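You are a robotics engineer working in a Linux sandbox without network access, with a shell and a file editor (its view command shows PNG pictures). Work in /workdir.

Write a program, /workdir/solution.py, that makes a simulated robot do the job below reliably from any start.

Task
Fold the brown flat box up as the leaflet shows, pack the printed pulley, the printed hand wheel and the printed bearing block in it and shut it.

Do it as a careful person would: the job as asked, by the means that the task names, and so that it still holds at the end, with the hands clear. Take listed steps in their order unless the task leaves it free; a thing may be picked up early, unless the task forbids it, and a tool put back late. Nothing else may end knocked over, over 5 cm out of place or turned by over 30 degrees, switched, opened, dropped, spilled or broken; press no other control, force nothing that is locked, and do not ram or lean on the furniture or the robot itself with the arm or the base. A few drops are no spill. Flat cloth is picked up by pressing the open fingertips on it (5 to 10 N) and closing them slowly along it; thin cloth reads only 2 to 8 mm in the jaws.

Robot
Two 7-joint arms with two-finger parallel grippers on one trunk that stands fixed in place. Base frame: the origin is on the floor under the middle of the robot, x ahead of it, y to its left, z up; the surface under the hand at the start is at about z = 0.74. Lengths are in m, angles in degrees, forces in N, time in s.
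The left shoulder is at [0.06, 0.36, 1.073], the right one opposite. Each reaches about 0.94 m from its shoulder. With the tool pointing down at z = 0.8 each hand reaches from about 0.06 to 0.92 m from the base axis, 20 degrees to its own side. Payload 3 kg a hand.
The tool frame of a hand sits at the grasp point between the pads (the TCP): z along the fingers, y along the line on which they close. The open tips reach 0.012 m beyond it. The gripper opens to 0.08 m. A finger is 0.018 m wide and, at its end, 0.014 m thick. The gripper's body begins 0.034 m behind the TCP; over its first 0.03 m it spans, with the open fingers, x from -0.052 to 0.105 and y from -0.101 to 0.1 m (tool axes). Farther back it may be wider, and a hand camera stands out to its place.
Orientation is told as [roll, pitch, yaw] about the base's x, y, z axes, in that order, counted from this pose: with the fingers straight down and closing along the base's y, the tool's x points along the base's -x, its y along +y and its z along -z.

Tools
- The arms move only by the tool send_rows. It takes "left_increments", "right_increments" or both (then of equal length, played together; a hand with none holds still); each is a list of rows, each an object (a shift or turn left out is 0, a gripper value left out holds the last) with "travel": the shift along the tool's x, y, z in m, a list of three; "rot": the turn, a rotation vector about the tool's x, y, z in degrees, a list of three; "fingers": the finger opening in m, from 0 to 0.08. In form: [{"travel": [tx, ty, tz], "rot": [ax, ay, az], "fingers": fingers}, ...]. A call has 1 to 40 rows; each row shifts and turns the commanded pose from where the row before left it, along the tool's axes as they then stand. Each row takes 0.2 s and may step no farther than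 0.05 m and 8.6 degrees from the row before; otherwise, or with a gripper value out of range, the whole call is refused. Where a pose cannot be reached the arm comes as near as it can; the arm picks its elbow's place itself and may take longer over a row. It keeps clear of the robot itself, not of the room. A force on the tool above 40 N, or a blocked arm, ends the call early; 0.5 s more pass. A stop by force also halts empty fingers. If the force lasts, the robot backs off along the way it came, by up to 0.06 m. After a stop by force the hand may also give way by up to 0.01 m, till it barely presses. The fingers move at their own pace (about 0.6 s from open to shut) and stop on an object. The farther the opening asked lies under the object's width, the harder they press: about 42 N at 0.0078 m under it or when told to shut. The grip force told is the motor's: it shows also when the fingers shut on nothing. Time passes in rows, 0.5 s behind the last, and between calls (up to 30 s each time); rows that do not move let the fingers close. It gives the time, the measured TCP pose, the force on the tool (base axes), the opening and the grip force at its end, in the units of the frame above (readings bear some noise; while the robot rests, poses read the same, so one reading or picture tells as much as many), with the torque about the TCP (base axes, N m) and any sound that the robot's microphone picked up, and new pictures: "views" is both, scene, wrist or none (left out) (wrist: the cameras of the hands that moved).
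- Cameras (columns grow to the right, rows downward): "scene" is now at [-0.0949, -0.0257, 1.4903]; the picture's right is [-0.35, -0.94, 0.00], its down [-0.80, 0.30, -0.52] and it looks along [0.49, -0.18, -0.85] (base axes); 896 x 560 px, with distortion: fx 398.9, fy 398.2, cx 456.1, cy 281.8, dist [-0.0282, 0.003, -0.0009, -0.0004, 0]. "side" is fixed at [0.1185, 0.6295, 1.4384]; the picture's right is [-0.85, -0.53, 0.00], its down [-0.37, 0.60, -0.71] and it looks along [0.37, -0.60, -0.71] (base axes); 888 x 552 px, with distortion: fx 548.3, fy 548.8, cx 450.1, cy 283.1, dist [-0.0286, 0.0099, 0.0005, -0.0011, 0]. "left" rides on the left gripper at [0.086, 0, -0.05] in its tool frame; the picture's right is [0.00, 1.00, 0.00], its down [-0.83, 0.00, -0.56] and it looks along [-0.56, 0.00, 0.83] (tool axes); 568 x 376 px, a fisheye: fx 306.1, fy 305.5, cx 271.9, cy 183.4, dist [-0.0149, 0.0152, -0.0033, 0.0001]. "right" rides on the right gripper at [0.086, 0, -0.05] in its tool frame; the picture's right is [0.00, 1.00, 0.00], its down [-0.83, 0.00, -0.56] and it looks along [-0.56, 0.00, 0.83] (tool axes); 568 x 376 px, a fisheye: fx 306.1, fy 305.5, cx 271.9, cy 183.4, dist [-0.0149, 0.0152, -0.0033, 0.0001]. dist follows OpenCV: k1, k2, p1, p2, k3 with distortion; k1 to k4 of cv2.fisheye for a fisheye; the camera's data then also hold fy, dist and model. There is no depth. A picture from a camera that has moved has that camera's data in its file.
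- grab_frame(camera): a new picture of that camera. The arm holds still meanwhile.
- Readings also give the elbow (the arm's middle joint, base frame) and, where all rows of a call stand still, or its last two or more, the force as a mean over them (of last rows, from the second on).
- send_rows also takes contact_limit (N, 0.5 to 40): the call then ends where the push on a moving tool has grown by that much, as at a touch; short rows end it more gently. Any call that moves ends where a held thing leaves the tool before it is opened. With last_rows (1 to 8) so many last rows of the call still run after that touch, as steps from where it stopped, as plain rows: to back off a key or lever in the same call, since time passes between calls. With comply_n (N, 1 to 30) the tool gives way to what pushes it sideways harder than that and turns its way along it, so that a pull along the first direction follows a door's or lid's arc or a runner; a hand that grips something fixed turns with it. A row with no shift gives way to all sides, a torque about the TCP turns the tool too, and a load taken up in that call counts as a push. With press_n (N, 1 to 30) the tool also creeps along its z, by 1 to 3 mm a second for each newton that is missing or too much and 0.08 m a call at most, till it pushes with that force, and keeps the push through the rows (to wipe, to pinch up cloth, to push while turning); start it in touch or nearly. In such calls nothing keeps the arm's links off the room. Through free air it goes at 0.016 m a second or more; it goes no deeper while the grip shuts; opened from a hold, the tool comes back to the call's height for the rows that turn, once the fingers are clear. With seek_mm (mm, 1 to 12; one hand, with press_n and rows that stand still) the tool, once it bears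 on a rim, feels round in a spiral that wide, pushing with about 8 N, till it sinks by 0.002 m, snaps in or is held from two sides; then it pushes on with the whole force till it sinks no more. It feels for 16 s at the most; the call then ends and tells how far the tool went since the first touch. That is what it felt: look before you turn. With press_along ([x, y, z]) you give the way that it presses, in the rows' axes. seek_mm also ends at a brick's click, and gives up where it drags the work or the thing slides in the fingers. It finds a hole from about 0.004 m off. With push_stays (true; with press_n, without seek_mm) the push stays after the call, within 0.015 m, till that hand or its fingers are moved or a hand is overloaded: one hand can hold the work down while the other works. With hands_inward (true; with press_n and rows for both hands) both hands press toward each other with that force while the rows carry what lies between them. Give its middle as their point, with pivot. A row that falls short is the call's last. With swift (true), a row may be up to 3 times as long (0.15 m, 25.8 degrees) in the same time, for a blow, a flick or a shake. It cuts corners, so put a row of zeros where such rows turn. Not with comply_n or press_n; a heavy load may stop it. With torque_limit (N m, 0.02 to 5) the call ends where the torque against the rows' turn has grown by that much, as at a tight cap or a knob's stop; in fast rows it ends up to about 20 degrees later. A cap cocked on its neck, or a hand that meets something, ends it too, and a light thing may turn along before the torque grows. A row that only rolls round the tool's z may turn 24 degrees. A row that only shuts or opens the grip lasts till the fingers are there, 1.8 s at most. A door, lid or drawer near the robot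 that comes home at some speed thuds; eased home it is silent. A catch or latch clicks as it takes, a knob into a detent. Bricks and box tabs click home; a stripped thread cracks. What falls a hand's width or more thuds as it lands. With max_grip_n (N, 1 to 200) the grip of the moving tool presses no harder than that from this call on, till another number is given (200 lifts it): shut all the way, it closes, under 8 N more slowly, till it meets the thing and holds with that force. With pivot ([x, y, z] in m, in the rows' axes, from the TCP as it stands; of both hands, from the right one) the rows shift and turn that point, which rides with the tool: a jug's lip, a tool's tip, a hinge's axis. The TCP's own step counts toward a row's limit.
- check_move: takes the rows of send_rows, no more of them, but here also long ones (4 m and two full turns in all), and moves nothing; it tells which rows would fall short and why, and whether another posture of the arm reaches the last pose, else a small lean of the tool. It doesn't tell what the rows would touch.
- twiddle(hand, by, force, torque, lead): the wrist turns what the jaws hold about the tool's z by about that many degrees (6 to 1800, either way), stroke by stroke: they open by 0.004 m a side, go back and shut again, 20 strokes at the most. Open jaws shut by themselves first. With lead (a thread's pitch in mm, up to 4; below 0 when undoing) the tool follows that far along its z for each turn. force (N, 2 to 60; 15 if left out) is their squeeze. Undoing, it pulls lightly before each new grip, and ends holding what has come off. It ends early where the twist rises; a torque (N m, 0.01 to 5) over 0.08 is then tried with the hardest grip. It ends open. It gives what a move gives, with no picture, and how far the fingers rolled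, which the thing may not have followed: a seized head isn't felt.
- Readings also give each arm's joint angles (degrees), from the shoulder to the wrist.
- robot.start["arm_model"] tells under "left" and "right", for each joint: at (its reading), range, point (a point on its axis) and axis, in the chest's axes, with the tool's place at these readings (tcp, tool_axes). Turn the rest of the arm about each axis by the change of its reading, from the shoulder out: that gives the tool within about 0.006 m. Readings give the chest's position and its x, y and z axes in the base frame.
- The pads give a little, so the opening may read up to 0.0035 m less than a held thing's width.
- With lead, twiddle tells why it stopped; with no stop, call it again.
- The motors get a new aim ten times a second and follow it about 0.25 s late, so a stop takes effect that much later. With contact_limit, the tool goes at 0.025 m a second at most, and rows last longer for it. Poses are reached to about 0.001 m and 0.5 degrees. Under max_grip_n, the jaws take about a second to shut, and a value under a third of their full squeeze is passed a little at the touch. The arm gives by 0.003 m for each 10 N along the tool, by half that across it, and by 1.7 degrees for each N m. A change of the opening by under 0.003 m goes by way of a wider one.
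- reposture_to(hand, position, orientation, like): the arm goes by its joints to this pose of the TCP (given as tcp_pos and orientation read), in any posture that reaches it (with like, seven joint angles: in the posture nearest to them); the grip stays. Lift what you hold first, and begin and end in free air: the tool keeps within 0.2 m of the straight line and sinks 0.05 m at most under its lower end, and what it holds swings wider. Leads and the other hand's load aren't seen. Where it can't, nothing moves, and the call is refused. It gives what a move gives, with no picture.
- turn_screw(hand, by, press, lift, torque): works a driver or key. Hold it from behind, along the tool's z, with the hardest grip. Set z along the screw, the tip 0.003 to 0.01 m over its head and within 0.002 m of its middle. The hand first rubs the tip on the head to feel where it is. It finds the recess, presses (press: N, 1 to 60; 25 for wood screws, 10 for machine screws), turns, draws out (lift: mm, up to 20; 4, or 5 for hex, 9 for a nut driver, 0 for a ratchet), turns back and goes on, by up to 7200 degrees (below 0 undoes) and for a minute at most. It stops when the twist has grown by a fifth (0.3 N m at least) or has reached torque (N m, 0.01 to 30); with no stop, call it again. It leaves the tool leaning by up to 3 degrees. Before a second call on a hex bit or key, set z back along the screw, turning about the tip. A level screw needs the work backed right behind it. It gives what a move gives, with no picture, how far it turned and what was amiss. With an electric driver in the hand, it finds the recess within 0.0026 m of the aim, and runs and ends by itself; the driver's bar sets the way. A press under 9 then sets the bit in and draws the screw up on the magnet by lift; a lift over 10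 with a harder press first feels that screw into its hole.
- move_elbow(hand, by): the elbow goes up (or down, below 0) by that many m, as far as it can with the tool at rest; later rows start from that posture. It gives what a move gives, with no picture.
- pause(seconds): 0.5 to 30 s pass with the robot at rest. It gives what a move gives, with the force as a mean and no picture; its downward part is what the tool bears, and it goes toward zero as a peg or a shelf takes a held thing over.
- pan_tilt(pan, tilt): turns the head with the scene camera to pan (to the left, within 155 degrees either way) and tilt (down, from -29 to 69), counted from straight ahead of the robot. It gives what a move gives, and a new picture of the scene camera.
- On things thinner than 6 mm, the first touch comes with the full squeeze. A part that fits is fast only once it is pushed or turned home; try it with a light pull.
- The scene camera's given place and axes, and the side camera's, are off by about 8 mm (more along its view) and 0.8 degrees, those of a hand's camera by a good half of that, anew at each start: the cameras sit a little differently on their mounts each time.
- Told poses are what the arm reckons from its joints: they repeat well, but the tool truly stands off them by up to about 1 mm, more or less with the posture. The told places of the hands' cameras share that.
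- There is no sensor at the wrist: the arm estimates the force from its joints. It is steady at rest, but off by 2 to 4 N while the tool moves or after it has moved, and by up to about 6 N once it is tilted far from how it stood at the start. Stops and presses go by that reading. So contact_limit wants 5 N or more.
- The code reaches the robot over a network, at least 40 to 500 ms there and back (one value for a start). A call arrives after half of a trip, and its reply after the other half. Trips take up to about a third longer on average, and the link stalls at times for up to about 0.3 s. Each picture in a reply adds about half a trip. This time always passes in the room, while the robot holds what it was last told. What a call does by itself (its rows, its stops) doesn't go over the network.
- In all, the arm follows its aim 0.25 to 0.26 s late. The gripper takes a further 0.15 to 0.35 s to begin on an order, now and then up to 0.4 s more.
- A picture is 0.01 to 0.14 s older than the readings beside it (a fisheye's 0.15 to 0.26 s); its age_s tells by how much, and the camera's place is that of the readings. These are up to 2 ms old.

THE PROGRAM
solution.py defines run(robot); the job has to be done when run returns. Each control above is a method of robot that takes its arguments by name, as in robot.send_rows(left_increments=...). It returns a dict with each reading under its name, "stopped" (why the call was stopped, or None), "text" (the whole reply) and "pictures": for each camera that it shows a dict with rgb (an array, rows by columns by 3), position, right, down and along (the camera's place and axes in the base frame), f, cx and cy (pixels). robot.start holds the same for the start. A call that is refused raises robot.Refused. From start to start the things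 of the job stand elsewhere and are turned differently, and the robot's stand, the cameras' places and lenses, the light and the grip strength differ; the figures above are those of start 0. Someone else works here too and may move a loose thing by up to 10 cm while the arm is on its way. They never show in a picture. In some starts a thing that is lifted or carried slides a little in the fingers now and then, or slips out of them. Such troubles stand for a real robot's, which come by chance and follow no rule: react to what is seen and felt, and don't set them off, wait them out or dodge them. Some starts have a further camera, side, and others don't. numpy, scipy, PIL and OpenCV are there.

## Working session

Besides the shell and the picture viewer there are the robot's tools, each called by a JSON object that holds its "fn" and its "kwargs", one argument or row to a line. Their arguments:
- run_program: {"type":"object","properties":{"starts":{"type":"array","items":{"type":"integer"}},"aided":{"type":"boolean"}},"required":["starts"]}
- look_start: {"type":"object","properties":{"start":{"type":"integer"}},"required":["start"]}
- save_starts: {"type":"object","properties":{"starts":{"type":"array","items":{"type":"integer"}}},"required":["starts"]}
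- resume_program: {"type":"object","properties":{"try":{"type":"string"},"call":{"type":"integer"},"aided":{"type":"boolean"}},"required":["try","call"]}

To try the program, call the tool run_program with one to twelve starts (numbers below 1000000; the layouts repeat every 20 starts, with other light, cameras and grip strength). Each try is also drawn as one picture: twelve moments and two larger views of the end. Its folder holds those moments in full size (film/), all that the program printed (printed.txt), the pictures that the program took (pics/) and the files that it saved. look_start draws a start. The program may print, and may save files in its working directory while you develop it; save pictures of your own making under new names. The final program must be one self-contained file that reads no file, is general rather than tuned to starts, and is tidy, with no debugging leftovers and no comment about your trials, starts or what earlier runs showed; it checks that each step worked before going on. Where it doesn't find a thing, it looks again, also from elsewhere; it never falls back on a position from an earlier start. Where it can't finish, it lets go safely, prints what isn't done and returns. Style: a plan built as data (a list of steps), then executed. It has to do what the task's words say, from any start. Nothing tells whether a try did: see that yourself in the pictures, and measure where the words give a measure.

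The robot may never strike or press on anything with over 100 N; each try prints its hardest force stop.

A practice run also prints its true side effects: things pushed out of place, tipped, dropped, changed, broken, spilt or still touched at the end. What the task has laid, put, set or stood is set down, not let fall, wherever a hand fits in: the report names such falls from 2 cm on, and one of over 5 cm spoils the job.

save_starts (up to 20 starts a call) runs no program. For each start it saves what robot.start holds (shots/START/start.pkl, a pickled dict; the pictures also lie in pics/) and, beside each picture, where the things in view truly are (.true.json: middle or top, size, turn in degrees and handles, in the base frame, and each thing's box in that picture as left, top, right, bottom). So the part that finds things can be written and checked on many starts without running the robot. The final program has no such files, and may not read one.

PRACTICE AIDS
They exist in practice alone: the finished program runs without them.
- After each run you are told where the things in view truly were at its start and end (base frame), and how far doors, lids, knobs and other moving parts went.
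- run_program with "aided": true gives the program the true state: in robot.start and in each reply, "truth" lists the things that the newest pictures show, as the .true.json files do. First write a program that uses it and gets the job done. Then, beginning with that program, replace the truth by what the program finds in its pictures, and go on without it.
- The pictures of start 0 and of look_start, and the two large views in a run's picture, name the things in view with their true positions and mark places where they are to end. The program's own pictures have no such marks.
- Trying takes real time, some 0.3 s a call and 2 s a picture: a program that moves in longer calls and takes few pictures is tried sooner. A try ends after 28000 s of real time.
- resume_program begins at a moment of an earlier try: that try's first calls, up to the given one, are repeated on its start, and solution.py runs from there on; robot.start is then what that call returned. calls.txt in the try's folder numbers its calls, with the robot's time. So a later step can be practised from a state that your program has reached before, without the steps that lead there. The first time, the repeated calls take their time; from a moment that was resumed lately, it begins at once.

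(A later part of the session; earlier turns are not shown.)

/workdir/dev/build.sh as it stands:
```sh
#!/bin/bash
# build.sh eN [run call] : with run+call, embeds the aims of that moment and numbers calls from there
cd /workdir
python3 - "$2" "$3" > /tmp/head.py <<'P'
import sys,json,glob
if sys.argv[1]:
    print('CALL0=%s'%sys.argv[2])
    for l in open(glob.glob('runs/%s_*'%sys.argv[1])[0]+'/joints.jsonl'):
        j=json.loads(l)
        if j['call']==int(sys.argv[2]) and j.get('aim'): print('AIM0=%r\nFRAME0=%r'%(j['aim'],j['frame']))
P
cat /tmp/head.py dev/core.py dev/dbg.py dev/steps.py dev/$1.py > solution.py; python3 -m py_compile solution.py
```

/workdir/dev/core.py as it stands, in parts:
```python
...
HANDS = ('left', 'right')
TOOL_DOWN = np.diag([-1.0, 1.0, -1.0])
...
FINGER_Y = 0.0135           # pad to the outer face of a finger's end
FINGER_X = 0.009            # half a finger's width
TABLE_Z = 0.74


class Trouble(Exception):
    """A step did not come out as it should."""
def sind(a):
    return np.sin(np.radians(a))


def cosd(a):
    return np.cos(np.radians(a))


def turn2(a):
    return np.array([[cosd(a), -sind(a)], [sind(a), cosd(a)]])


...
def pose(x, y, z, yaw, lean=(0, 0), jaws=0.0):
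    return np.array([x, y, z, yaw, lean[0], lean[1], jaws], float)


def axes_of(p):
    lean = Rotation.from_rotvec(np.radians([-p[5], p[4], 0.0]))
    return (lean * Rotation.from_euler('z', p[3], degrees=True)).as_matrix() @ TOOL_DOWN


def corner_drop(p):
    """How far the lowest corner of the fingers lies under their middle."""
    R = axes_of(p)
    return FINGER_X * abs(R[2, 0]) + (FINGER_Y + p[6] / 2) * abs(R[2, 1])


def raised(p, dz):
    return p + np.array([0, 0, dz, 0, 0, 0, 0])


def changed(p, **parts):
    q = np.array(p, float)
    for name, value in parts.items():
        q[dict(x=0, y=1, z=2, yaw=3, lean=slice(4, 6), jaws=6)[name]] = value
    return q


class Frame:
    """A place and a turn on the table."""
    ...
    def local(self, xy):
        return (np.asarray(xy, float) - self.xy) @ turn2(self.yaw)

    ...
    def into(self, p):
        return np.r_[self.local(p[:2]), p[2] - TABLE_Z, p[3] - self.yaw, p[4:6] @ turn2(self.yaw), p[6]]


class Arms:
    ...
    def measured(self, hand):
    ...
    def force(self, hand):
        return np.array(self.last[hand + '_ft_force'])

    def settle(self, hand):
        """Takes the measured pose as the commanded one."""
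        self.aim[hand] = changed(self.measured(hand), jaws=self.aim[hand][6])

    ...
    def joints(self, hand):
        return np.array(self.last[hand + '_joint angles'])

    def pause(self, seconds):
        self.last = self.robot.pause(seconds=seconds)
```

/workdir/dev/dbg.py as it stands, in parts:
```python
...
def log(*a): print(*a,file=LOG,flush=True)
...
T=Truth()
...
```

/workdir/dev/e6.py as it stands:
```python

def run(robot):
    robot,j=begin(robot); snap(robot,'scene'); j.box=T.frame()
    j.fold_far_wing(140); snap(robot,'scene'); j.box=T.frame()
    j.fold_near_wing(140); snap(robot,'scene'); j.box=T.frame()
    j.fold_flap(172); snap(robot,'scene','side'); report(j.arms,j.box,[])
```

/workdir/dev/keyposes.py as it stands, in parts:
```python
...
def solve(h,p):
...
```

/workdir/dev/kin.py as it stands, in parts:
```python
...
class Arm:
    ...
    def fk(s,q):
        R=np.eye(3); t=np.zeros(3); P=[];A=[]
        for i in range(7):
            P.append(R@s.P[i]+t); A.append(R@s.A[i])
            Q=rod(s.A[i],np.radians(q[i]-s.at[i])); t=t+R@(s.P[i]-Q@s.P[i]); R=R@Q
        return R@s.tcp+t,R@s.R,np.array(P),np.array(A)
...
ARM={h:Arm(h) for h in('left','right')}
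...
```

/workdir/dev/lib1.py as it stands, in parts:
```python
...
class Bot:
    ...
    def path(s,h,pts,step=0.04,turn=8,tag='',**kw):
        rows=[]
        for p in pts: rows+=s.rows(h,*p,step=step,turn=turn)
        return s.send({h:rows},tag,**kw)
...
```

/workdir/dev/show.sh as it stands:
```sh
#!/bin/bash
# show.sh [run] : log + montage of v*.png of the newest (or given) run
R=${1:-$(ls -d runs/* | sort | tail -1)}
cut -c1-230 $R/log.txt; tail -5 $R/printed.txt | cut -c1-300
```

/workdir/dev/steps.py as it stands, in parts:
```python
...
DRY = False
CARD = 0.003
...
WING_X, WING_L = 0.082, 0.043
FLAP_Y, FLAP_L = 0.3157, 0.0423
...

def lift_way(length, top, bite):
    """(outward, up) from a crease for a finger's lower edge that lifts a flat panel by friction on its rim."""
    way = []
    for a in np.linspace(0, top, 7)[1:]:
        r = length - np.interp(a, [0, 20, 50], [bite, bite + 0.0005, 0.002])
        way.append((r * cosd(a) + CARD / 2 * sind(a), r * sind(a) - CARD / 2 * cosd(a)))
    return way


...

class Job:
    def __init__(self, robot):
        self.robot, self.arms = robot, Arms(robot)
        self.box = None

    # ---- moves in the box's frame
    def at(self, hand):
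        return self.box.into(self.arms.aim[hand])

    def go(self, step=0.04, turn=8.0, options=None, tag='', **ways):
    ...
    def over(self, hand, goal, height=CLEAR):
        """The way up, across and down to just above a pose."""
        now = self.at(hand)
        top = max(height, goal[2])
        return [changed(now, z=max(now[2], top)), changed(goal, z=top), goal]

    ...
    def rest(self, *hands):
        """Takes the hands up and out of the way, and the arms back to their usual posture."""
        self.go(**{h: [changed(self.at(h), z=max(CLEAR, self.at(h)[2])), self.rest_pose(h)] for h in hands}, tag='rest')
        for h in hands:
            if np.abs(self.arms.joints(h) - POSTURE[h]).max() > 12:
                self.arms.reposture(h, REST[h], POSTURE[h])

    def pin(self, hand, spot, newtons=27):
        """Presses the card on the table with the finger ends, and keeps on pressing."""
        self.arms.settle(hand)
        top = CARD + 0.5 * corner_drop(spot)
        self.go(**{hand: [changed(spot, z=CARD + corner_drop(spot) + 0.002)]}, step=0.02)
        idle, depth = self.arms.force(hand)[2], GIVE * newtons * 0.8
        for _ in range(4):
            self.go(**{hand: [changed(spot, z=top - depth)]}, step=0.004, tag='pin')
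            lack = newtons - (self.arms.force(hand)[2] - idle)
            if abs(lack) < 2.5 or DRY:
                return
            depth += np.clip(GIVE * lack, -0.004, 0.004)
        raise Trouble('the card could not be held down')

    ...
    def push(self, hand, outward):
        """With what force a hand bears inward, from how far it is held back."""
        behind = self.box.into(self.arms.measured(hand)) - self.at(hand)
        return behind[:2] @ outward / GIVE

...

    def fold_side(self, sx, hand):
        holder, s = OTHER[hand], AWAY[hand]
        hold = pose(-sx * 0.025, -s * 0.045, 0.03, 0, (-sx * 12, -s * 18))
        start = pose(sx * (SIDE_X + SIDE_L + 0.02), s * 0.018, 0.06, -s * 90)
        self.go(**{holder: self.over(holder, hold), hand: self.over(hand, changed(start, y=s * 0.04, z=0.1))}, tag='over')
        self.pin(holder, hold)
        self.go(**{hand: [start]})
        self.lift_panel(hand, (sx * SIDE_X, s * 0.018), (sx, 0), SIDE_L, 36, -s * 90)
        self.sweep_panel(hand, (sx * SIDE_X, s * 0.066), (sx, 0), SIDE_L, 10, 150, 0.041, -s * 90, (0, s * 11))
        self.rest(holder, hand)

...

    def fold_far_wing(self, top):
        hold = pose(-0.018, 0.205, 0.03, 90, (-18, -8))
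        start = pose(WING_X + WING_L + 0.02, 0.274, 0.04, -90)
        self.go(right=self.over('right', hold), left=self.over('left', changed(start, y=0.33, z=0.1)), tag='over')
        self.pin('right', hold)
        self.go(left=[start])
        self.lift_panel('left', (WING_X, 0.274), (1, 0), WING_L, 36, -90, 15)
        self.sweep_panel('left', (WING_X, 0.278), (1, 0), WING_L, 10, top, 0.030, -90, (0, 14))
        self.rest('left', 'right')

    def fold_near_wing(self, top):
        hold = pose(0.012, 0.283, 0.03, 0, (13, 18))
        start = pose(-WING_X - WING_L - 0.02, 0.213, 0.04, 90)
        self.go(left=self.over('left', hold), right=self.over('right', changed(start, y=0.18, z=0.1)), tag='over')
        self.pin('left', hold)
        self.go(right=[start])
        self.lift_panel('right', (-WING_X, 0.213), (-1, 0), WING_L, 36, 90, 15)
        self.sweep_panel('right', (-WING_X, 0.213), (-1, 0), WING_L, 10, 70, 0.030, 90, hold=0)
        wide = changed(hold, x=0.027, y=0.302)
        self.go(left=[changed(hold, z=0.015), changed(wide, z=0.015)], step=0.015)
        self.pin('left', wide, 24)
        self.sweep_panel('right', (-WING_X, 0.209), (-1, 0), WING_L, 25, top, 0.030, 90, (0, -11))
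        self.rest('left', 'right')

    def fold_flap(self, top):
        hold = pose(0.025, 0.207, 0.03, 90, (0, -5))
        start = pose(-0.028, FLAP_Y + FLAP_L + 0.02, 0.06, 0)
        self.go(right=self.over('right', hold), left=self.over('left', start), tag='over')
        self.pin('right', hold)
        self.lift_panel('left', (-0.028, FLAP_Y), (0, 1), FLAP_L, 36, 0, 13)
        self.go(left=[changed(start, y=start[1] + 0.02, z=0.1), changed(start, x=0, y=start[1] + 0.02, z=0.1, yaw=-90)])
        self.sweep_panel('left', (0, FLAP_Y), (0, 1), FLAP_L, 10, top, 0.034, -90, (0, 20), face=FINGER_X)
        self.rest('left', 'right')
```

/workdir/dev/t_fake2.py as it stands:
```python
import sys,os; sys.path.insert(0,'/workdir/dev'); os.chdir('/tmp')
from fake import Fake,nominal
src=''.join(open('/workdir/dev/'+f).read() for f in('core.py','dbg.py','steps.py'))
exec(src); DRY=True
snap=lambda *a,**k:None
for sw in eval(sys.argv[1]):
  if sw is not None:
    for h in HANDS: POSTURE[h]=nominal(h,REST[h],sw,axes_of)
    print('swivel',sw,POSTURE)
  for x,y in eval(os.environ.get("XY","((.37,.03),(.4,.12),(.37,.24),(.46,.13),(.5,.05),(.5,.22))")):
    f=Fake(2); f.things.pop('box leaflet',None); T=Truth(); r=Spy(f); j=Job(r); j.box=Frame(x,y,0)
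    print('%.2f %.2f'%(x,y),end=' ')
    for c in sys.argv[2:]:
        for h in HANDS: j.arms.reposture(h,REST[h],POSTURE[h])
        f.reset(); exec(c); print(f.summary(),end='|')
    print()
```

```bash
cd /workdir; dev/show.sh | grep -v " over \| rest \| low "
```

```text
c225 t395 pin R[-18.0 205.0 5.4] e[0.0 0.0 5.7] F[-2 -7 14]  | 
c226 t396 pin R[-17.9 205.1 5.4] e[0.1 0.1 9.0] F[-2 -9 20]  | 
c227 t396 pin R[-17.9 205.1 5.3] e[0.1 0.1 10.5] F[-3 -10 24]  | 
c230 t400 feel L[127.0 273.1 3.2] e[0.5 -0.9 1.7] F[1 -1 3]  | 
c234 t404 bite L[137.3 274.0 2.7] e[2.0 0.0 2.0] F[5 -1 -1]  | Rw=2
c235 t405 bite L[136.5 274.3 3.3] e[3.3 0.3 2.6] F[9 -2 -1]  | Rw=3 box=[0 1 1] y0 t0
c236 t406 bite L[136.3 274.5 3.3] e[4.0 0.5 2.6] F[10 -0 -1]  | 
c237 t409 lift L[129.3 275.2 24.2] e[2.8 1.2 1.4] F[10 0 -1]  | Rw=32 box=[1 1 1] y1 t0
c238 t410 off L[146.1 273.8 30.9] e[-0.4 -0.2 0.9] F[0 -0 -0]  | Rw=10
c240 t414 sweep L[75.0 278.8 27.6] e[1.5 0.8 3.4] F[2 0 6]  | Rw=128 box=[2 1 1] y1 t0
c242 t424 back L[145.3 278.8 59.9] e[-0.2 0.8 -0.1] F[1 -1 -1]  | Rw=75
c248 t435 pin L[11.9 283.2 6.2] e[-0.1 0.2 6.1] F[-5 -0 19]  | box=[0 0 1] y0 t0
c249 t436 pin L[11.9 283.2 6.0] e[-0.1 0.2 8.4] F[-7 -0 25]  | 
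c250 t436 pin L[11.9 283.1 6.0] e[-0.1 0.1 9.3] F[-8 -0 28]  | 
c253 t440 feel R[-126.0 213.2 3.0] e[0.5 0.2 1.5] F[1 -3 4]  | 
c257 t446 bite R[-137.5 213.5 1.1] e[-2.2 0.5 0.6] F[-8 -1 -0]  | 
c258 t446 bite R[-136.9 213.2 0.5] e[-3.6 0.2 0.0] F[-11 -4 2]  | box=[2 -0 1] y0 t0
c259 t447 bite R[-135.9 212.7 0.6] e[-3.2 -0.3 0.1] F[-12 -4 2]  | box=[3 -0 1] y0 t0
c260 t448 bite R[-135.4 212.5 0.6] e[-3.7 -0.5 0.1] F[-12 -5 2]  | box=[4 -0 1] y1 t0
c261 t451 lift R[-129.2 211.8 20.3] e[-3.3 -1.2 -2.3] F[-9 -4 -2]  | Lw=27 box=[8 -0 1] y1 t0
c262 t452 off R[-145.5 213.0 30.0] e[1.0 0.0 0.0] F[-0 -3 0]  | Lw=7
c264 t455 sweep R[-110.0 213.3 29.6] e[0.1 0.3 -0.4] F[1 -1 0]  | Lw=9
c265 t456 back R[-145.5 212.8 59.0] e[0.0 -0.2 -1.0] F[1 -1 1]  | 
c268 t460 pin L[27.0 301.8 6.1] e[0.0 -0.2 5.4] F[-5 -1 16]  | 
c269 t460 pin L[27.0 301.8 6.0] e[0.0 -0.2 7.6] F[-7 -0 24]  | 
c271 t465 sweep R[-73.8 208.6 23.2] e[-0.3 -0.4 -0.4] F[1 0 0]  | 
c273 t475 back R[-145.4 208.6 59.7] e[0.1 -0.4 -0.3] F[1 -1 -0]  | 
c279 t486 pin R[25.8 206.7 3.5] e[0.8 -0.3 6.2] F[-4 -6 15]  | box=[0 1 1] y0 t0
c280 t487 pin R[26.0 206.9 3.4] e[1.0 -0.1 9.7] F[-7 -7 22]  | 
c281 t487 pin R[26.0 207.0 3.3] e[1.0 0.0 11.3] F[-6 -7 25]  | 
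c282 t488 pin R[26.0 207.0 3.3] e[1.0 0.0 12.0] F[-6 -7 25]  | 
    self.pin('right', hold)
    ~~~~~~~~^^^^^^^^^^^^^^^
  File "solution.py", line 312, in pin
    raise Trouble('the card could not be held down')
<run_path>.Trouble: the card could not be held down
```

```bash
cd /workdir
cat > dev/fitk.py <<'P'
import sys,json,glob; sys.path.insert(0,'/workdir/dev')
from kin import *
exec(open('/workdir/dev/core.py').read())
from scipy.optimize import least_squares,nnls
D=[]
for R in sorted(glob.glob('/workdir/runs/03[2-9]*'))+sorted(glob.glob('/workdir/runs/02[6-9]*')):
    try: J=[json.loads(l) for l in open(R+'/joints.jsonl')]
    except: continue
    for j in J:
        if not j.get('aim') or 'left_joint angles' not in j: continue
        for h in ARM:
            F=np.array(j[h+'_ft_force']); M=np.array(j[h+'_ft_torque'])
            a=np.array(j['aim'][h]); Ra=axes_of(a); e=np.array(j[h+'_tcp_pos'])-(a[:3]-.012*Ra[:,2])
            if np.linalg.norm(F)<6 or np.linalg.norm(e)>.02: continue
            p,Rc,P,A=ARM[h].fk(j[h+'_joint angles']); Jv=np.cross(A,p-P).T
            Q=Rot.from_euler('xyz',j[h+'_orientation'],degrees=True).as_matrix()@TOOL_DOWN
            D.append((h,Jv,A.T,F,M,e,Rot.from_matrix(Q@Ra.T).as_rotvec()))
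print(len(D))
X=np.concatenate([Jv*(Jv.T@F+Jw.T@M) for h,Jv,Jw,F,M,e,r in D]); Y=np.concatenate([d[5] for d in D])
c,_=nnls(X,Y); print('1/k',c,'k',1/np.maximum(c,1e-9)); r=(X@c-Y).reshape(-1,3)*1000; print('rms',r.std(0),'of',Y.reshape(-1,3).std(0)*1000)
X2=np.concatenate([np.diag(d[3]) for d in D]); c2,_=nnls(X2,Y); print('diag',c2*1000,((X2@c2-Y).reshape(-1,3)*1000).std(0))
np.set_printoptions(suppress=True,precision=2)
for d in D[::max(1,len(D)//14)]: print(d[0],d[3].round(),d[4],d[5]*1000,(d[1]*(d[1].T@d[3]+d[2].T@d[4]))@c*1000,np.degrees(d[6]))
P
python3 dev/fitk.py
```

```text
172
1/k [0.00000000e+00 1.36519431e-03 9.76115154e-04 0.00000000e+00
 2.92173583e-02 1.98731118e-03 5.63510527e+00] k [1.00000000e+09 7.32496458e+02 1.02446929e+03 1.00000000e+09
 3.42262292e+01 5.03192460e+02 1.77458974e-01]
rms [1.25722734 1.6556974  1.57960172] of [1.14649807 0.73095501 3.09053967]
diag [0.02862633 0.         0.37773167] [1.08418586 0.73095501 1.23615441]
right [-2. -6. 15.] [-0.13  0.22  0.35] [0.3  0.34 6.28] [2.17 1.73 5.4 ] [0.19 0.06 0.22]
right [-3. -6. 20.] [-0.34  0.47  0.27] [-0.1   0.84  8.3 ] [2.51 3.06 7.62] [0.19 0.16 0.33]
right [-4. -5. 19.] [-0.17  0.4   0.17] [-0.1   1.54  8.4 ] [2.13 3.48 7.65] [0.19 0.16 0.33]
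left [-6. -0. 26.] [ 0.33 -0.06  0.02] [-0.06 -0.25  8.41] [ 3.06 -0.79  4.64] [ 0.17 -0.18 -0.13]
left [-4.  0. 23.] [ 0.26 -0.07 -0.07] [ 1.14 -0.15  8.31] [ 3.11 -0.44  4.43] [ 0.17 -0.38 -0.13]
left [-2.  9. -0.] [ 0.07  0.31 -0.13] [-0.2   3.21 -0.19] [-0.26  2.45 -0.58] [ 0.4  -0.08  0.3 ]
right [-3. -9. 24.] [-0.28  0.49  0.27] [ 0.2   0.14 10.53] [3.83 3.21 9.53] [-0.18  0.41  0.2 ]
right [-3. -8. 24.] [-0.38  0.49  0.31] [ 0.1   0.34 10.53] [3.66 3.27 9.47] [-0.18  0.41  0.3 ]
left [-8. -1. 27.] [0.48 0.05 0.01] [-0.15  0.01  9.32] [ 2.69 -1.65  4.84] [ 0.59 -0.19  0.23]
right [-9. -4. -2.] [-0.18  0.06 -0.27] [-3.18 -1.17 -2.35] [-2.97 -0.62 -2.66] [-0.61  0.49  0.3 ]
right [-6. -7. 22.] [-0.32  0.   -0.04] [ 0.9  -0.    9.66] [2.82 3.34 9.03] [-0.29 -0.31 -0.23]
left [-4.  0. 24.] [ 0.46  0.03 -0.02] [ 1.13 -0.19  7.26] [ 2.94 -1.05  3.9 ] [ 0.46 -0.35 -0.19]
right [-2. -3. 16.] [ 0.07  0.23 -0.05] [ 1.21 -0.51  5.8 ] [1.77 1.76 4.57] [ 0.7   0.02 -0.1 ]
right [-1.  1. 12.] [ 0.14  0.29 -0.04] [0.39 0.49 5.  ] [0.75 2.08 3.63] [0.7  0.03 0.1 ]
right [-2. -4. 11.] [-0.07 -0.29 -0.01] [ 0.69 -0.85  5.1 ] [2.3  0.96 4.09] [ 0.2   0.11 -0.1 ]
```

```bash
cd /workdir; cat >> dev/fitk.py <<'P'
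print('--- M=0')
X=np.concatenate([Jv*(Jv.T@F) for h,Jv,Jw,F,M,e,r in D]); c,_=nnls(X,Y); print('k',1/np.maximum(c,1e-9)); r=(X@c-Y).reshape(-1,3)*1000; print('rms',r.std(0))
# force predicted from deflection for a Franka-like stiffness
for K in ([1200,1200,1200,1200,500,300,100],[4500,4500,3500,3500,2000,2000,2000],[600,600,600,600,250,150,50]):
    c=1/np.array(K,float); P=[np.linalg.solve(Jv*c@Jv.T,e) for h,Jv,Jw,F,M,e,r in D]; Fs=np.array([d[3] for d in D]); P=np.array(P); k=(P*Fs).sum()/(P*P).sum(); print(K,k,(k*P-Fs).std(0),Fs.std(0))
def res(lc): 
    c=np.exp(lc); return np.concatenate([np.linalg.solve(Jv*c@Jv.T,e)-F for h,Jv,Jw,F,M,e,r in D])
s=least_squares(res,np.log(np.full(7,1e-3)),loss='soft_l1'); print('k',np.exp(-s.x).round(),res(s.x).reshape(-1,3).std(0))
c=np.exp(s.x)
for d in D[::max(1,len(D)//14)]: print(d[0],d[3].round(),np.linalg.solve(d[1]*c@d[1].T,d[5]).round(),d[5]*1000)
P
python3 dev/fitk.py | sed -n '/M=0/,$p'
```

```text
--- M=0
k [1.00e+09 7.43e+02 1.03e+03 1.00e+09 1.00e+09 4.05e+02 6.47e-06]
rms [1.53 1.42 1.66]
[1200, 1200, 1200, 1200, 500, 300, 100] 0.1755597325914753 [3.5  4.67 2.62] [3.4  3.64 8.28]
[4500, 4500, 3500, 3500, 2000, 2000, 2000] 0.046587488365766344 [3.28 4.5  2.6 ] [3.4  3.64 8.28]
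[600, 600, 600, 600, 250, 150, 50] 0.3511194651829506 [3.5  4.67 2.62] [3.4  3.64 8.28]
k [  266.     0.  2086.   236.  1064. 21086.  1000.] [2.37 1.24 6.13]
right [-2. -6. 15.] [-4. -5.  3.] [0.3  0.34 6.28]
right [-3. -6. 20.] [-5. -6.  4.] [-0.1   0.84  8.3 ]
right [-4. -5. 19.] [-5. -5.  4.] [-0.1   1.54  8.4 ]
left [-6. -0. 26.] [-9. -1.  7.] [-0.06 -0.25  8.41]
left [-4.  0. 23.] [-7. -1.  6.] [ 1.14 -0.15  8.31]
left [-2.  9. -0.] [-0.  5. -1.] [-0.2   3.21 -0.19]
right [-3. -9. 24.] [-7. -9.  6.] [ 0.2   0.14 10.53]
right [-3. -8. 24.] [-7. -9.  6.] [ 0.1   0.34 10.53]
left [-8. -1. 27.] [-10.   0.   8.] [-0.15  0.01  9.32]
right [-9. -4. -2.] [-2. -2.  2.] [-3.18 -1.17 -2.35]
right [-6. -7. 22.] [-7. -8.  5.] [ 0.9  -0.    9.66]
left [-4.  0. 24.] [-7. -0.  6.] [ 1.13 -0.19  7.26]
right [-2. -3. 16.] [-3. -3.  2.] [ 1.21 -0.51  5.8 ]
right [-1.  1. 12.] [-3. -1.  2.] [0.39 0.49 5.  ]
right [-2. -4. 11.] [-4. -4.  3.] [ 0.69 -0.85  5.1 ]
```

```bash
cd /workdir; cat > dev/both.py <<'P'
"""both.py RUN a b : both hands' error/force per call"""
import sys,json,glob; exec(open('/workdir/dev/core.py').read())
np.set_printoptions(suppress=True,precision=1,linewidth=200)
for l in open(glob.glob('/workdir/runs/%s_*'%sys.argv[1])[0]+'/joints.jsonl'):
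    j=json.loads(l)
    if not int(sys.argv[2])<=j['call']<=int(sys.argv[3]) or 'left_tcp_pos' not in j: continue
    B=Frame(*j['frame']); s='%d'%j['call']
    for h in HANDS:
        a=np.array(j['aim'][h]); e=np.array(j[h+'_tcp_pos'])-(a[:3]-.012*axes_of(a)[:,2])
        s+=' %s e%s F%s M%s'%(h[0],e*1000,np.round(j[h+'_ft_force']),np.round(np.array(j[h+'_ft_torque'])*10))
    print(s,B.local(j['box']['centre'][:2])*1000,j['box']['yaw'])
P
python3 dev/both.py 035 247 263; python3 dev/both.py 035 224 241
```

```text
247 l e[ 0.5  0.2 -0.1] F[ 0. -0.  1.] M[ 2. -0. -1.] r e[0.  0.6 0.4] F[-0. -0.  0.] M[ 0.  0. -1.] [0. 0.] 1.0
248 l e[-0.1  0.1  6.2] F[-5. -0. 19.] M[3. 1. 0.] r e[-0.1  0.4  0.6] F[-0.  0.  0.] M[-0.  1. -0.] [0. 0.] 1.0
249 l e[-0.1  0.1  8.5] F[-7. -0. 25.] M[4. 1. 1.] r e[-0.2  0.4  0.6] F[-0.  0.  0.] M[-0.  1. -0.] [0. 0.] 1.0
250 l e[-0.1  0.   9.3] F[-8. -1. 28.] M[4. 1. 1.] r e[-0.3  0.4  0.6] F[-0.  0.  0.] M[-1.  1. -0.] [0. 0.] 1.0
251 l e[-0.1  0.   9.3] F[-9. -2. 28.] M[4. 0. 1.] r e[0.3 0.7 0.3] F[ 0. -1. -0.] M[ 1. -0. -0.] [0. 0.] 1.0
252 l e[-0.1  0.   9.3] F[-8. -1. 27.] M[5. 0. 0.] r e[0.5 0.3 1. ] F[ 1. -2. -1.] M[0. 2. 1.] [0. 0.] 1.0
253 l e[-0.1  0.   9.3] F[-8. -1. 27.] M[5. 0. 0.] r e[0.5 0.1 1.5] F[ 1. -3.  4.] M[1. 1. 1.] [0. 0.] 1.0
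254 l e[-0.1  0.   9.3] F[-8. -1. 27.] M[5. 0. 0.] r e[-0.2 -0.3 -0.4] F[ 0. -2. -0.] M[ 1.  2. -2.] [0. 0.] 1.0
255 l e[-0.   0.   9.3] F[-8. -1. 27.] M[ 4.  0. -0.] r e[-0.3 -0.3 -0.9] F[-0. -1.  1.] M[0. 1. 0.] [0. 0.] 1.0
256 l e[-0.   0.   9.3] F[-8. -1. 28.] M[ 4.  1. -0.] r e[0.7 0.2 0.2] F[-0. -1.  0.] M[ 1. -0. -0.] [0. 0.] 1.0
257 l e[-0.   0.   9.3] F[-7. -1. 27.] M[ 3.  1. -0.] r e[-2.1  0.5  0.6] F[-8. -1. -0.] M[-0.  1. -2.] [0. 0.] 1.0
258 l e[0.3 0.1 9.3] F[-6. -1. 26.] M[4. 1. 0.] r e[-3.5  0.3 -0. ] F[-11.  -4.   2.] M[ 0.  1. -2.] [ 2. -0.] 1.0
259 l e[1.  0.3 9. ] F[-6. -1. 26.] M[ 4.  0. -0.] r e[-3.1 -0.3  0.1] F[-12.  -5.   2.] M[-0.  1. -2.] [ 3.  -0.1] 1.0
260 l e[1.3 0.4 9. ] F[-5. -0. 25.] M[ 4. -0. -0.] r e[-3.6 -0.5  0.1] F[-12.  -5.   2.] M[-1.  2. -2.] [ 4.  -0.1] 2.0
261 l e[2.2 0.6 9.1] F[-3. -1. 24.] M[ 4. -0.  1.] r e[-3.2 -1.2 -2.3] F[-9. -4. -2.] M[-2.  1. -3.] [ 8.  -0.1] 2.0
262 l e[2.2 0.6 9.1] F[-4. -0. 24.] M[ 3. -1.  0.] r e[1.  0.1 0. ] F[-0. -3.  0.] M[ 3. -0. -1.] [ 8.  -0.1] 2.0
263 l e[2.2 0.6 9.1] F[-4.  0. 26.] M[ 3. -1.  1.] r e[0.7 0.4 0.7] F[ 0.  0. -2.] M[-1.  1.  0.] [ 8.  -0.1] 2.0
224 l e[ 0.  -0.3 -0.3] F[ 1. -1.  0.] M[ 1.  2. -0.] r e[ 0.2  0.  -1. ] F[ 0. -2. -1.] M[1. 2. 2.] [0. 0.] 0.0
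225 l e[-0.2 -0.5  0. ] F[ 1. -1. -0.] M[ 1.  2. -0.] r e[0.1 0.  5.8] F[-2. -7. 14.] M[-1.  3.  3.] [0. 0.] 0.0
226 l e[-0.3 -0.5  0.1] F[ 1. -1. -0.] M[2. 1. 0.] r e[0.2 0.1 9. ] F[-2. -9. 20.] M[-2.  4.  3.] [0. 0.] 0.0
227 l e[-0.4 -0.6  0.1] F[ 1. -1.  0.] M[ 1.  0. -0.] r e[ 0.2  0.1 10.5] F[ -3. -10.  24.] M[-2.  5.  3.] [0. 0.] 0.0
228 l e[ 0.2 -0.4  0.5] F[ 2. -0.  1.] M[ 1.  4. -2.] r e[ 0.2  0.1 10.5] F[-4. -8. 24.] M[-2.  5.  3.] [0. 0.] 0.0
229 l e[-0.1 -0.5  0.2] F[ 1. -1.  0.] M[2. 2. 1.] r e[ 0.2  0.1 10.5] F[-3. -9. 24.] M[-3.  5.  3.] [0. 0.] 0.0
230 l e[ 0.5 -0.9  1.7] F[ 1. -1.  3.] M[2. 2. 1.] r e[ 0.2  0.1 10.5] F[-3. -9. 24.] M[-3.  5.  3.] [0. 0.] 0.0
231 l e[-0.3 -0.7  0.2] F[ 1. -1. -1.] M[ 2.  2. -1.] r e[ 0.2  0.1 10.5] F[-3. -9. 25.] M[-3.  5.  3.] [0. 0.] 0.0
232 l e[ 0.  -0.3 -0.7] F[ 1. -2.  0.] M[3. 2. 1.] r e[ 0.2  0.1 10.5] F[-3. -8. 24.] M[-3.  5.  3.] [0. 0.] 0.0
233 l e[-0.5  0.2  0.6] F[ 1. -2. -0.] M[2. 1. 0.] r e[ 0.2  0.1 10.5] F[-3. -8. 24.] M[-3.  5.  2.] [0. 0.] 0.0
234 l e[2. 0. 2.] F[ 5. -1. -1.] M[ 2.  1. -0.] r e[ 0.2  0.1 10.5] F[-3. -9. 24.] M[-3.  6.  2.] [0. 0.] 0.0
235 l e[3.3 0.3 2.6] F[ 9. -2. -1.] M[ 2. -0. -0.] r e[ 0.2  0.2 10.5] F[-2. -9. 24.] M[-4.  5.  3.] [0. 1.] 0.0
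236 l e[3.9 0.5 2.6] F[10. -0. -1.] M[ 2.  0. -0.] r e[ 0.2  0.2 10.5] F[-3. -9. 24.] M[-4.  6.  3.] [0. 1.] 0.0
237 l e[2.7 1.2 1.4] F[10.  0. -1.] M[ 2.  0. -1.] r e[ 0.1  0.3 10.5] F[-3. -9. 24.] M[-3.  6.  3.] [1. 1.] 1.0
238 l e[-0.3 -0.2  0.9] F[ 0. -0. -0.] M[ 1.  1. -0.] r e[ 0.1  0.3 10.5] F[-3. -8. 24.] M[-4.  5.  3.] [1. 1.] 1.0
239 l e[ 0.  -0.6  0.4] F[ 0. -1.  1.] M[ 2.  1. -1.] r e[ 0.1  0.3 10.5] F[-3. -8. 24.] M[-4.  5.  2.] [1. 1.] 1.0
240 l e[1.4 0.8 3.4] F[2. 0. 6.] M[ 0.  2. -1.] r e[-0.   0.5 10.5] F[-3. -8. 24.] M[-2.  5.  2.] [2. 1.] 1.0
241 l e[1.2 0.8 3.1] F[ 3. -1.  4.] M[ 1.  1. -1.] r e[ 0.1  0.5 10.5] F[-3. -7. 24.] M[-2.  5.  2.] [2. 1.] 1.0
```

```bash
cd /workdir; cp dev/steps.py dev/steps_v1.py; python3 - <<'P'
c=open('dev/core.py').read()
c=c.replace("TABLE_Z = 0.74\n","TABLE_Z = 0.74\nSHOULDER = {'left': np.array([0.06, 0.36]), 'right': np.array([0.06, -0.36])}\n")
c=c.replace("    def settle(self, hand):",'''    def give(self, hand, force):
        """How far the arm yields to a force on the tool."""
        radial = self.aim[hand][:2] - SHOULDER[hand]
        radial /= np.linalg.norm(radial)
        along, up = force[:2] @ radial, force[2]
        return 1e-3 * np.r_[0.33 * force[:2] + radial * (0.13 * along + 0.17 * up), 0.39 * up + 0.17 * along]

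    def settle(self, hand):''')
open('dev/core.py','w').write(c)
s=open('dev/steps.py').read()
a=s.index("def lift_way("); b=s.index("class Job:")
s=s[:a]+'''class Panel:
    """A flat panel as one finger works on it: `crease` is the point of its crease in line with the finger."""

    def __init__(self, crease, outward, length, yaw, face=FINGER_Y):
        self.crease, self.outward = np.array(crease, float), np.array(outward, float)
        self.length, self.yaw, self.face = length, yaw, face

    def finger(self, out, up, lean=(0, 0)):
        """The hand with its foremost lower edge so far out from the crease and so high."""
        p = pose(*(self.crease + self.outward * (out + self.face)), up, self.yaw, lean)
        return raised(p, corner_drop(p))


'''+s[b:]
a=s.index("    def pin("); b=s.index("    def fold_side(")
s=s[:a]+'''    def felt(self, hand):
        """The force on a hand, in the box's axes."""
        force = self.arms.force(hand)
        return np.r_[force[:2] @ turn2(self.box.yaw), force[2]]

    def reached(self, hand):
        return self.box.into(self.arms.measured(hand))

    def loaded(self, hand, p, force):
        """Where to aim so that the hand stands at p while this force acts on it."""
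        R = turn2(self.box.yaw)
        give = self.arms.give(hand, np.r_[R @ force[:2], force[2]])
        return p - np.r_[give[:2] @ R, give[2], 0, 0, 0, 0]

    def pin(self, hand, spot, drag=(0, 0), newtons=26):
        """Presses the card on the table and keeps on pressing; drags on it against the other hand's push."""
        want = np.r_[-np.array(drag, float), newtons]
        self.arms.settle(hand)
        self.go(**{hand: [changed(spot, z=CARD + corner_drop(spot) + 0.002)]}, step=0.02)
        idle, touch = self.felt(hand), changed(spot, z=CARD + 0.5 * corner_drop(spot))
        way = [touch, self.loaded(hand, touch, 0.8 * want)]
        for _ in range(4):
            self.go(**{hand: way}, step=0.004, tag='pin')
            lack = want - (self.felt(hand) - idle)
            if np.abs(lack).max() < 3 or DRY:
                return
            way = [self.loaded(hand, way[-1], np.clip(lack, -9, 9))]
        if abs(lack[2]) > 7:
            raise Trouble('the card could not be held down')

    def feel_floor(self, hand, panel):
        """A height just clear of the table, from a light touch on the flat panel."""
        spot = panel.finger(panel.length - 0.012, 0)
        self.go(**{hand: [changed(spot, z=CARD + 0.003)]}, step=0.015)
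        self.arms.settle(hand)
        for depth in (0.0015, 0.003, 0.0045):
            self.go(**{hand: [changed(spot, z=CARD - depth)]}, step=0.0015, tag='feel')
            top = self.reached(hand)[2] + depth * DRY
            if top - (CARD - depth) > 0.0012:
                self.go(**{hand: [changed(spot, z=0.008)]})
                return top - CARD + 0.0005
        raise Trouble('no card under the fingers')

    def feel_rim(self, hand, panel, floor):
        """Comes down beside a panel and in until it touches; tells how far out its rim is."""
        outside = panel.length + 0.005
        self.go(**{hand: [panel.finger(outside, max(0.008, min(self.at(hand)[2], 0.04))), panel.finger(outside, floor + 0.0015)]}, step=0.015)
        self.arms.settle(hand)
        self.go(**{hand: [panel.finger(outside, floor)]}, step=0.001, tag='low')
        idle = self.felt(hand)
        for out in panel.length - np.arange(0, 0.0121, 0.002):
            self.go(**{hand: [panel.finger(out, floor)]}, step=0.0015, tag='rim')
            lag = (self.reached(hand) - self.at(hand))[:2] @ panel.outward
            if lag / 0.0004 + (self.felt(hand) - idle)[:2] @ panel.outward > 5.5 or DRY:
                return out + lag
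        raise Trouble('the rim of a panel was not felt')

    def bears(self, hand, outward):
        """Whether the hand is held back from moving inward."""
        lag = (self.reached(hand) - self.at(hand))[:2] @ outward
        return lag / 0.0004 + self.felt(hand)[:2] @ outward > 6 or DRY

    def lift_panel(self, hand, panel, floor, top=34, bite=11):
        """Lifts a flat panel by friction on its rim, so that it keeps a small angle."""
        for _ in range(4):
            shift = self.feel_rim(hand, panel, floor) - panel.length
            way = []
            for a in np.linspace(0, top, 7):
                p = panel.finger(shift + panel.length * cosd(a), floor + panel.length * sind(a))
                way.append(self.loaded(hand, p, np.r_[panel.outward * bite, -0.25 * bite * (a > 0)]))
            self.go(**{hand: way}, step=0.0025, tag='lift')
            held = self.bears(hand, panel.outward)
            self.go(**{hand: [panel.finger(panel.length + 0.008, panel.length * sind(top))]}, step=0.015, tag='off')
            if held:
                return
        raise Trouble('a panel could not be lifted')

    def sweep_panel(self, hand, panel, floor, top, reach, lean=(0, 0), start=10, hold=6):
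        """Pushes a lifted panel over and holds it there until the crease has set."""
        L = panel.length
        shift = self.feel_rim(hand, panel, floor) - L * cosd(start) if start < 20 else 0
        if abs(shift) > 0.008:
            raise Trouble('a panel is not where it was')
        way = []
        for a in np.linspace(start, top, int((top - start) / 10) + 2):
            if a < 90:
                out, up = L * cosd(a) + CARD / 2 * sind(a), np.clip(L * sind(a) - 0.008, floor + 0.001, reach)
                force = np.r_[panel.outward * np.interp(a, [20, 60], [10, 6]), np.interp(a, [20, 70], [-2, 0])]
            else:
                out, up = reach * cosd(a) + CARD / 2 * sind(a), CARD / 2 + reach * sind(a) - CARD / 2 * cosd(a)
                force = 0.2 / reach * np.r_[panel.outward * sind(a), -cosd(a)]
            p = panel.finger(shift + out, up, np.array(lean) * np.interp(out, [0.01, 0.035], [1, 0]))
            way.append((a, self.loaded(hand, p, force)))
        self.go(**{hand: [p for a, p in way if a < 70]}, step=0.006, tag='raise')
        held = self.bears(hand, panel.outward)
        if held and top > 70:
            self.go(**{hand: [p for a, p in way if a >= 70]}, step=0.008, tag='sweep')
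            self.arms.pause(hold)
            self.go(**{hand: [p for a, p in way[::-1] if a >= 70]}, step=0.015)
        self.go(**{hand: [panel.finger(L + 0.008, reach + 0.005)]}, step=0.015, tag='back')
        return held

    def fold_panel(self, hand, panel, top, reach, lean=(0, 0), pushed=None):
        floor = self.feel_floor(hand, panel)
        for _ in range(3):
            self.lift_panel(hand, panel, floor)
            if self.sweep_panel(hand, pushed or panel, floor, top, reach, lean):
                return
        raise Trouble('a panel slipped off the finger')

'''+s[b:]
a=s.index("    def fold_far_wing(")
s=s[:a]+'''    def fold_far_wing(self, top):
        hold, wing = pose(-0.018, 0.205, 0.03, 90, (-18, -8)), Panel((WING_X, 0.276), (1, 0), WING_L, -90)
        start = wing.finger(WING_L + 0.006, 0.04)
        self.go(right=self.over('right', hold), left=self.over('left', changed(start, y=0.33, z=0.1)), tag='over')
        self.pin('right', hold, (5, 0))
        self.go(left=[start])
        self.fold_panel('left', wing, top, 0.030, (0, 14))
        self.rest('left', 'right')

    def fold_near_wing(self, top):
        hold, wing = pose(0.014, 0.285, 0.03, 0, (14, 18)), Panel((-WING_X, 0.211), (-1, 0), WING_L, 90)
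        start = wing.finger(WING_L + 0.006, 0.04)
        self.go(left=self.over('left', hold), right=self.over('right', changed(start, y=0.18, z=0.1)), tag='over')
        self.pin('left', hold, (-5, 0))
        self.go(right=[start])
        self.fold_panel('right', wing, 65, 0.030)
        wide = changed(hold, x=0.03, y=0.302)
        self.go(left=[changed(hold, z=0.015), changed(wide, z=0.015)], step=0.015)
        self.pin('left', wide, (-3, 0), 24)
        self.go(right=[wing.finger(WING_L + 0.008, 0.01)])
        self.sweep_panel('right', wing, 0.004, top, 0.030, (0, -12), start=25)
        self.rest('left', 'right')

    def fold_flap(self, top):
        hold, flap = pose(0.025, 0.207, 0.03, 90, (0, -5)), Panel((-0.028, FLAP_Y), (0, 1), FLAP_L, 0)
        start = flap.finger(FLAP_L + 0.008, 0.06)
        self.go(right=self.over('right', hold), left=self.over('left', start), tag='over')
        self.pin('right', hold, (0, 4))
        floor = self.feel_floor('left', flap)
        self.lift_panel('left', flap, floor)
        pushed = Panel((0, FLAP_Y), (0, 1), FLAP_L, -90, FINGER_X)
        self.go(left=[changed(start, y=start[1] + 0.02, z=0.1), pushed.finger(FLAP_L + 0.02, 0.1), pushed.finger(FLAP_L + 0.008, 0.03)])
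        self.sweep_panel('left', pushed, floor + 0.001, top, 0.032, (0, 20))
        self.rest('left', 'right')
'''
open('dev/steps.py','w').write(s)
e=open('dev/e6.py').read().replace('wing(140)','wing(138)').replace('flap(172)','flap(168)')
open('dev/e6.py','w').write(e)
P
XY="((.47,-.08),)" python3 dev/t_fake2.py "(None,)" "j.fold_far_wing(138)" "j.fold_near_wing(138)" "j.fold_flap(168)"; dev/build.sh e6 032 221
```

```text
0.47 -0.08 c 34 a 59 f 15 s 0 j33 w  7|c 10 a 57 f 16 s 0 j29 w 13|c 28 a 34 f 30 s 0 j15 w  4|
```

{"fn": "resume_program", "kwargs": {
  "try": "032_start2",
  "call": 221,
  "aided": true
}}

```text
start 2: the program ran to its end; ended at 522 s after 90 calls; force stops 0; side effects: none; picture: runs/036_start2/film.png
truly, at the start (base frame, m): brown flat box middle [0.466, 0.125, 0.741], turned 25.0 degrees; printed pulley middle [0.415, -0.152, 0.75], turned 15.0 degrees; brown flat box inside top [0.465, 0.127, 0.743], turned 25.0 degrees; printed hand wheel middle [0.559, -0.13, 0.75], turned 149.0 degrees; printed bearing block middle [0.698, -0.115, 0.75], turned -3.0 degrees; brown flat box right side middle [0.568, 0.172, 0.741], turned to -0.0 degrees (shut 90.0, open 0.0); brown flat box right back ear middle [0.519, 0.278, 0.741], turned to 0.0 degrees (shut 90.0, open 0.0); brown flat box back wall middle [0.417, 0.232, 0.741], turned to -0.0 degrees (shut 90.0, open 0.0); brown flat box right front ear middle [0.616, 0.065, 0.741], turned to -0.0 degrees (shut 90.0, open 0.0); brown flat box front wall middle [0.514, 0.018, 0.741], turned to -0.0 degrees (shut 90.0, open 0.0); cloth tray middle [0.6, -0.36, 0.76], turned -90.0 degrees; brown flat box right lid wing middle [0.462, 0.379, 0.741], turned to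 0.0 degrees (shut 90.0, open 0.0); brown flat box wall top middle [0.526, -0.008, 0.741], turned to -0.0 degrees (shut 90.0, open 0.0); brown flat box left side middle [0.364, 0.078, 0.741], turned to 0.0 degrees (shut 90.0, open 0.0); brown flat box lid middle [0.37, 0.334, 0.741], turned to -0.0 degrees (shut 90.0, open 0.0); brown flat box left back ear middle [0.315, 0.185, 0.741], turned to 0.0 degrees (shut 90.0, open 0.0)
truly, at the end (base frame, m): brown flat box middle [0.477, -0.08, 0.741], turned 3.0 degrees; printed pulley middle [0.436, -0.056, 0.753], turned 16.0 degrees; brown flat box inside top [0.477, -0.078, 0.743], turned 3.0 degrees; printed hand wheel middle [0.517, -0.052, 0.753], turned 150.0 degrees; printed bearing block middle [0.48, -0.107, 0.753], turned 2.0 degrees; brown flat box wall top middle [0.482, -0.168, 0.793], turned to 86.8 degrees (shut 90.0, open 0.0); cloth tray middle [0.6, -0.36, 0.76], turned -90.0 degrees; brown flat box front wall middle [0.482, -0.171, 0.767], turned to 89.4 degrees (shut 90.0, open 0.0); brown flat box inner wall middle [0.482, -0.164, 0.768], turned to 92.4 degrees (shut 90.0, open 0.0); brown flat box right side middle [0.564, -0.075, 0.767], turned to 89.0 degrees (shut 90.0, open 0.0); brown flat box left side middle [0.391, -0.084, 0.767], turned to 89.0 degrees (shut 90.0, open 0.0); brown flat box lid flap middle [0.459, 0.253, 0.753], turned to 31.5 degrees (shut 90.0, open 0.0); brown flat box right back ear middle [0.531, 0.013, 0.767], turned to 86.4 degrees (shut 90.0, open 0.0); brown flat box left back ear middle [0.414, 0.007, 0.767], turned to 87.3 degrees (shut 90.0, open 0.0); brown flat box right lid wing middle [0.549, 0.157, 0.761], turned to 81.7 degrees (shut 90.0, open 0.0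); box leaflet middle [0.841, 0.249, 0.873], turned -107.0 degrees
truly, parts that move: brown flat box right side turns from 90 (shut) to 0 (open) degrees: -0 at the start, -0 to 89.1 on the way, 89 at the end; brown flat box right back ear turns from 90 (shut) to 0 (open) degrees: 0 at the start, 0 to 86.5 on the way, 86.4 at the end; brown flat box back wall turns from 90 (shut) to 0 (open) degrees: -0 at the start, -0.1 to 0.8 on the way, -0.1 at the end; brown flat box right front ear turns from 90 (shut) to 0 (open) degrees: -0 at the start, -0 to -0 on the way, -0 at the end; brown flat box front wall turns from 90 (shut) to 0 (open) degrees: -0 at the start, -0 to 89.4 on the way, 89.4 at the end; brown flat box right lid wing turns from 90 (shut) to 0 (open) degrees: 0 at the start, 0 to 139.6 on the way, 81.7 at the end; brown flat box wall top turns from 90 (shut) to 0 (open) degrees: -0 at the start, -0 to 86.8 on the way, 86.8 at the end; brown flat box left side turns from 90 (shut) to 0 (open) degrees: 0 at the start, 0 to 89.1 on the way, 89 at the end
```

```bash
cd /workdir; dev/show.sh | grep -v " over \| rest \| low "
```

```text
c225 t395 pin R[-18.2 205.6 5.7] e[0.5 3.1 7.7] F[2 1 15]  | 
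c226 t396 pin R[-18.2 205.5 5.6] e[-1.1 2.5 10.0] F[-3 -4 21]  | 
c227 t396 pin R[-18.2 205.6 5.5] e[-0.8 4.1 12.1] F[-2 -0 23]  | 
c230 t400 feel L[126.7 276.3 3.3] e[0.2 0.3 1.8] F[1 -2 3]  | 
c234 t404 rim L[139.5 275.8 1.1] e[1.0 -0.2 0.3] F[1 -1 0]  | 
c235 t405 rim L[137.6 276.1 1.3] e[1.1 0.1 0.5] F[2 -1 0]  | 
c236 t406 rim L[137.3 276.2 1.2] e[2.8 0.2 0.4] F[6 -1 0]  | 
c237 t410 lift L[128.7 277.7 24.5] e[3.3 1.5 0.4] F[9 2 -1]  | Rw=33 box=[2 1 1] y1 t0
c238 t411 off L[146.3 276.5 24.3] e[-0.2 0.5 0.3] F[0 -2 1]  | Rw=11
c241 t414 rim L[139.2 276.8 0.3] e[0.7 0.8 -0.5] F[1 0 2]  | 
c242 t415 rim L[137.3 276.7 0.8] e[0.8 0.7 0.0] F[2 -0 1]  | 
c243 t416 rim L[135.7 276.9 0.6] e[1.2 0.9 -0.2] F[3 -0 0]  | 
c244 t417 rim L[134.7 276.8 1.1] e[2.2 0.8 0.3] F[6 -1 1]  | Rw=12
c245 t420 raise L[108.8 276.6 31.1] e[2.4 0.3 0.5] F[7 -4 1]  | Rw=68 box=[4 1 1] y1 t0
c246 t422 sweep L[70.2 276.0 24.0] e[1.9 -0.4 1.8] F[5 -5 3]  | Rw=138 box=[4 1 0] y1 t0
c249 t432 back L[147.6 277.2 35.2] e[1.1 1.2 0.2] F[1 -0 -1]  | Rw=82 box=[4 1 1] y1 t0
c256 t444 pin L[13.7 285.8 6.2] e[4.7 -0.7 8.8] F[4 -5 24]  | box=[0 0 1] y0 t0
c257 t445 pin L[13.7 285.8 6.1] e[5.8 0.2 9.9] F[6 -3 26]  | 
c260 t448 feel R[-126.2 211.3 3.0] e[0.3 0.3 1.5] F[0 -2 3]  | 
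c264 t453 rim R[-138.5 211.0 0.2] e[-0.0 -0.0 -0.3] F[-1 -0 1]  | 
c265 t454 rim R[-136.7 210.9 0.5] e[-0.2 -0.1 -0.0] F[-1 -1 0]  | 
c266 t454 rim R[-136.5 210.9 0.5] e[-2.0 -0.1 -0.0] F[-4 -0 -0]  | 
c267 t458 lift R[-128.3 210.6 25.3] e[-3.4 -1.4 -1.3] F[-9 -5 -1]  | Lw=35 box=[1 1 1] y0 t0
c268 t459 off R[-146.3 210.9 24.3] e[0.2 -0.1 0.3] F[-0 -2 0]  | Lw=12 box=[1 1 0] y0 t0
c271 t462 rim R[-138.6 211.6 0.8] e[-0.1 0.6 0.3] F[-0 -2 0]  | 
c272 t463 rim R[-136.1 210.9 0.2] e[0.4 -0.1 -0.3] F[-2 -2 2]  | 
c273 t464 rim R[-135.0 211.2 0.3] e[-0.5 0.2 -0.2] F[-4 -1 0]  | 
c274 t467 raise R[-112.3 211.0 30.2] e[-2.3 -0.3 -0.4] F[-6 -4 1]  | Lw=64 box=[2 1 1] y0 t0
c275 t468 back R[-146.4 210.5 34.8] e[0.1 -0.5 -0.2] F[1 -2 -0]  | Lw=29
c278 t472 pin L[29.8 302.0 6.2] e[3.9 -1.2 7.9] F[3 -3 21]  | box=[1 1 1] y0 t0
c279 t473 pin L[29.8 302.0 6.1] e[4.8 -0.9 9.3] F[1 -3 24]  | 
c281 t476 raise R[-115.4 210.9 30.6] e[-1.1 -0.5 -1.1] F[-3 -3 -0]  | Lw=59 box=[5 -0 1] y1 t0 bw=1 lid=-1
c282 t478 back R[-145.7 210.0 35.5] e[0.8 -1.0 0.5] F[1 -2 0]  | Lw=30
c288 t489 pin R[25.2 205.6 3.6] e[2.5 -0.1 8.0] F[2 -5 14]  | box=[0 0 1] y0 t0 bw=-0 lid=0
c289 t490 pin R[25.2 205.6 3.4] e[2.8 0.2 10.9] F[-0 -7 21]  | 
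c290 t491 pin R[25.1 205.6 3.4] e[3.6 1.0 12.9] F[2 -5 23]  | 
c292 t494 feel L[-28.6 359.4 3.2] e[-0.6 -0.1 1.7] F[1 0 5]  | 
c296 t498 rim L[-27.8 371.3 0.7] e[0.2 -0.2 -0.0] F[1 2 0]  | 
c297 t499 rim L[-27.9 371.0 0.7] e[0.1 1.5 0.0] F[-1 7 1]  | 
c298 t502 lift L[-27.6 362.6 25.6] e[-0.4 2.7 -0.3] F[-2 9 2]  | flap=36
c299 t503 off L[-27.3 379.4 23.6] e[0.7 -0.1 -0.1] F[1 -1 1]  | flap=12
c303 t510 rim L[0.3 367.5 1.3] e[0.3 0.5 -0.4] F[0 2 -0]  | 
c304 t511 rim L[0.4 366.1 1.5] e[0.4 1.1 -0.2] F[-0 3 -0]  | 
c305 t514 raise L[0.7 339.2 34.0] e[0.5 0.4 -0.1] F[1 2 -2]  | flap=69
c306 t515 back L[0.1 375.4 36.7] e[0.1 0.4 -0.3] F[1 -1 -2]  | flap=32
c311 t522   | 
```

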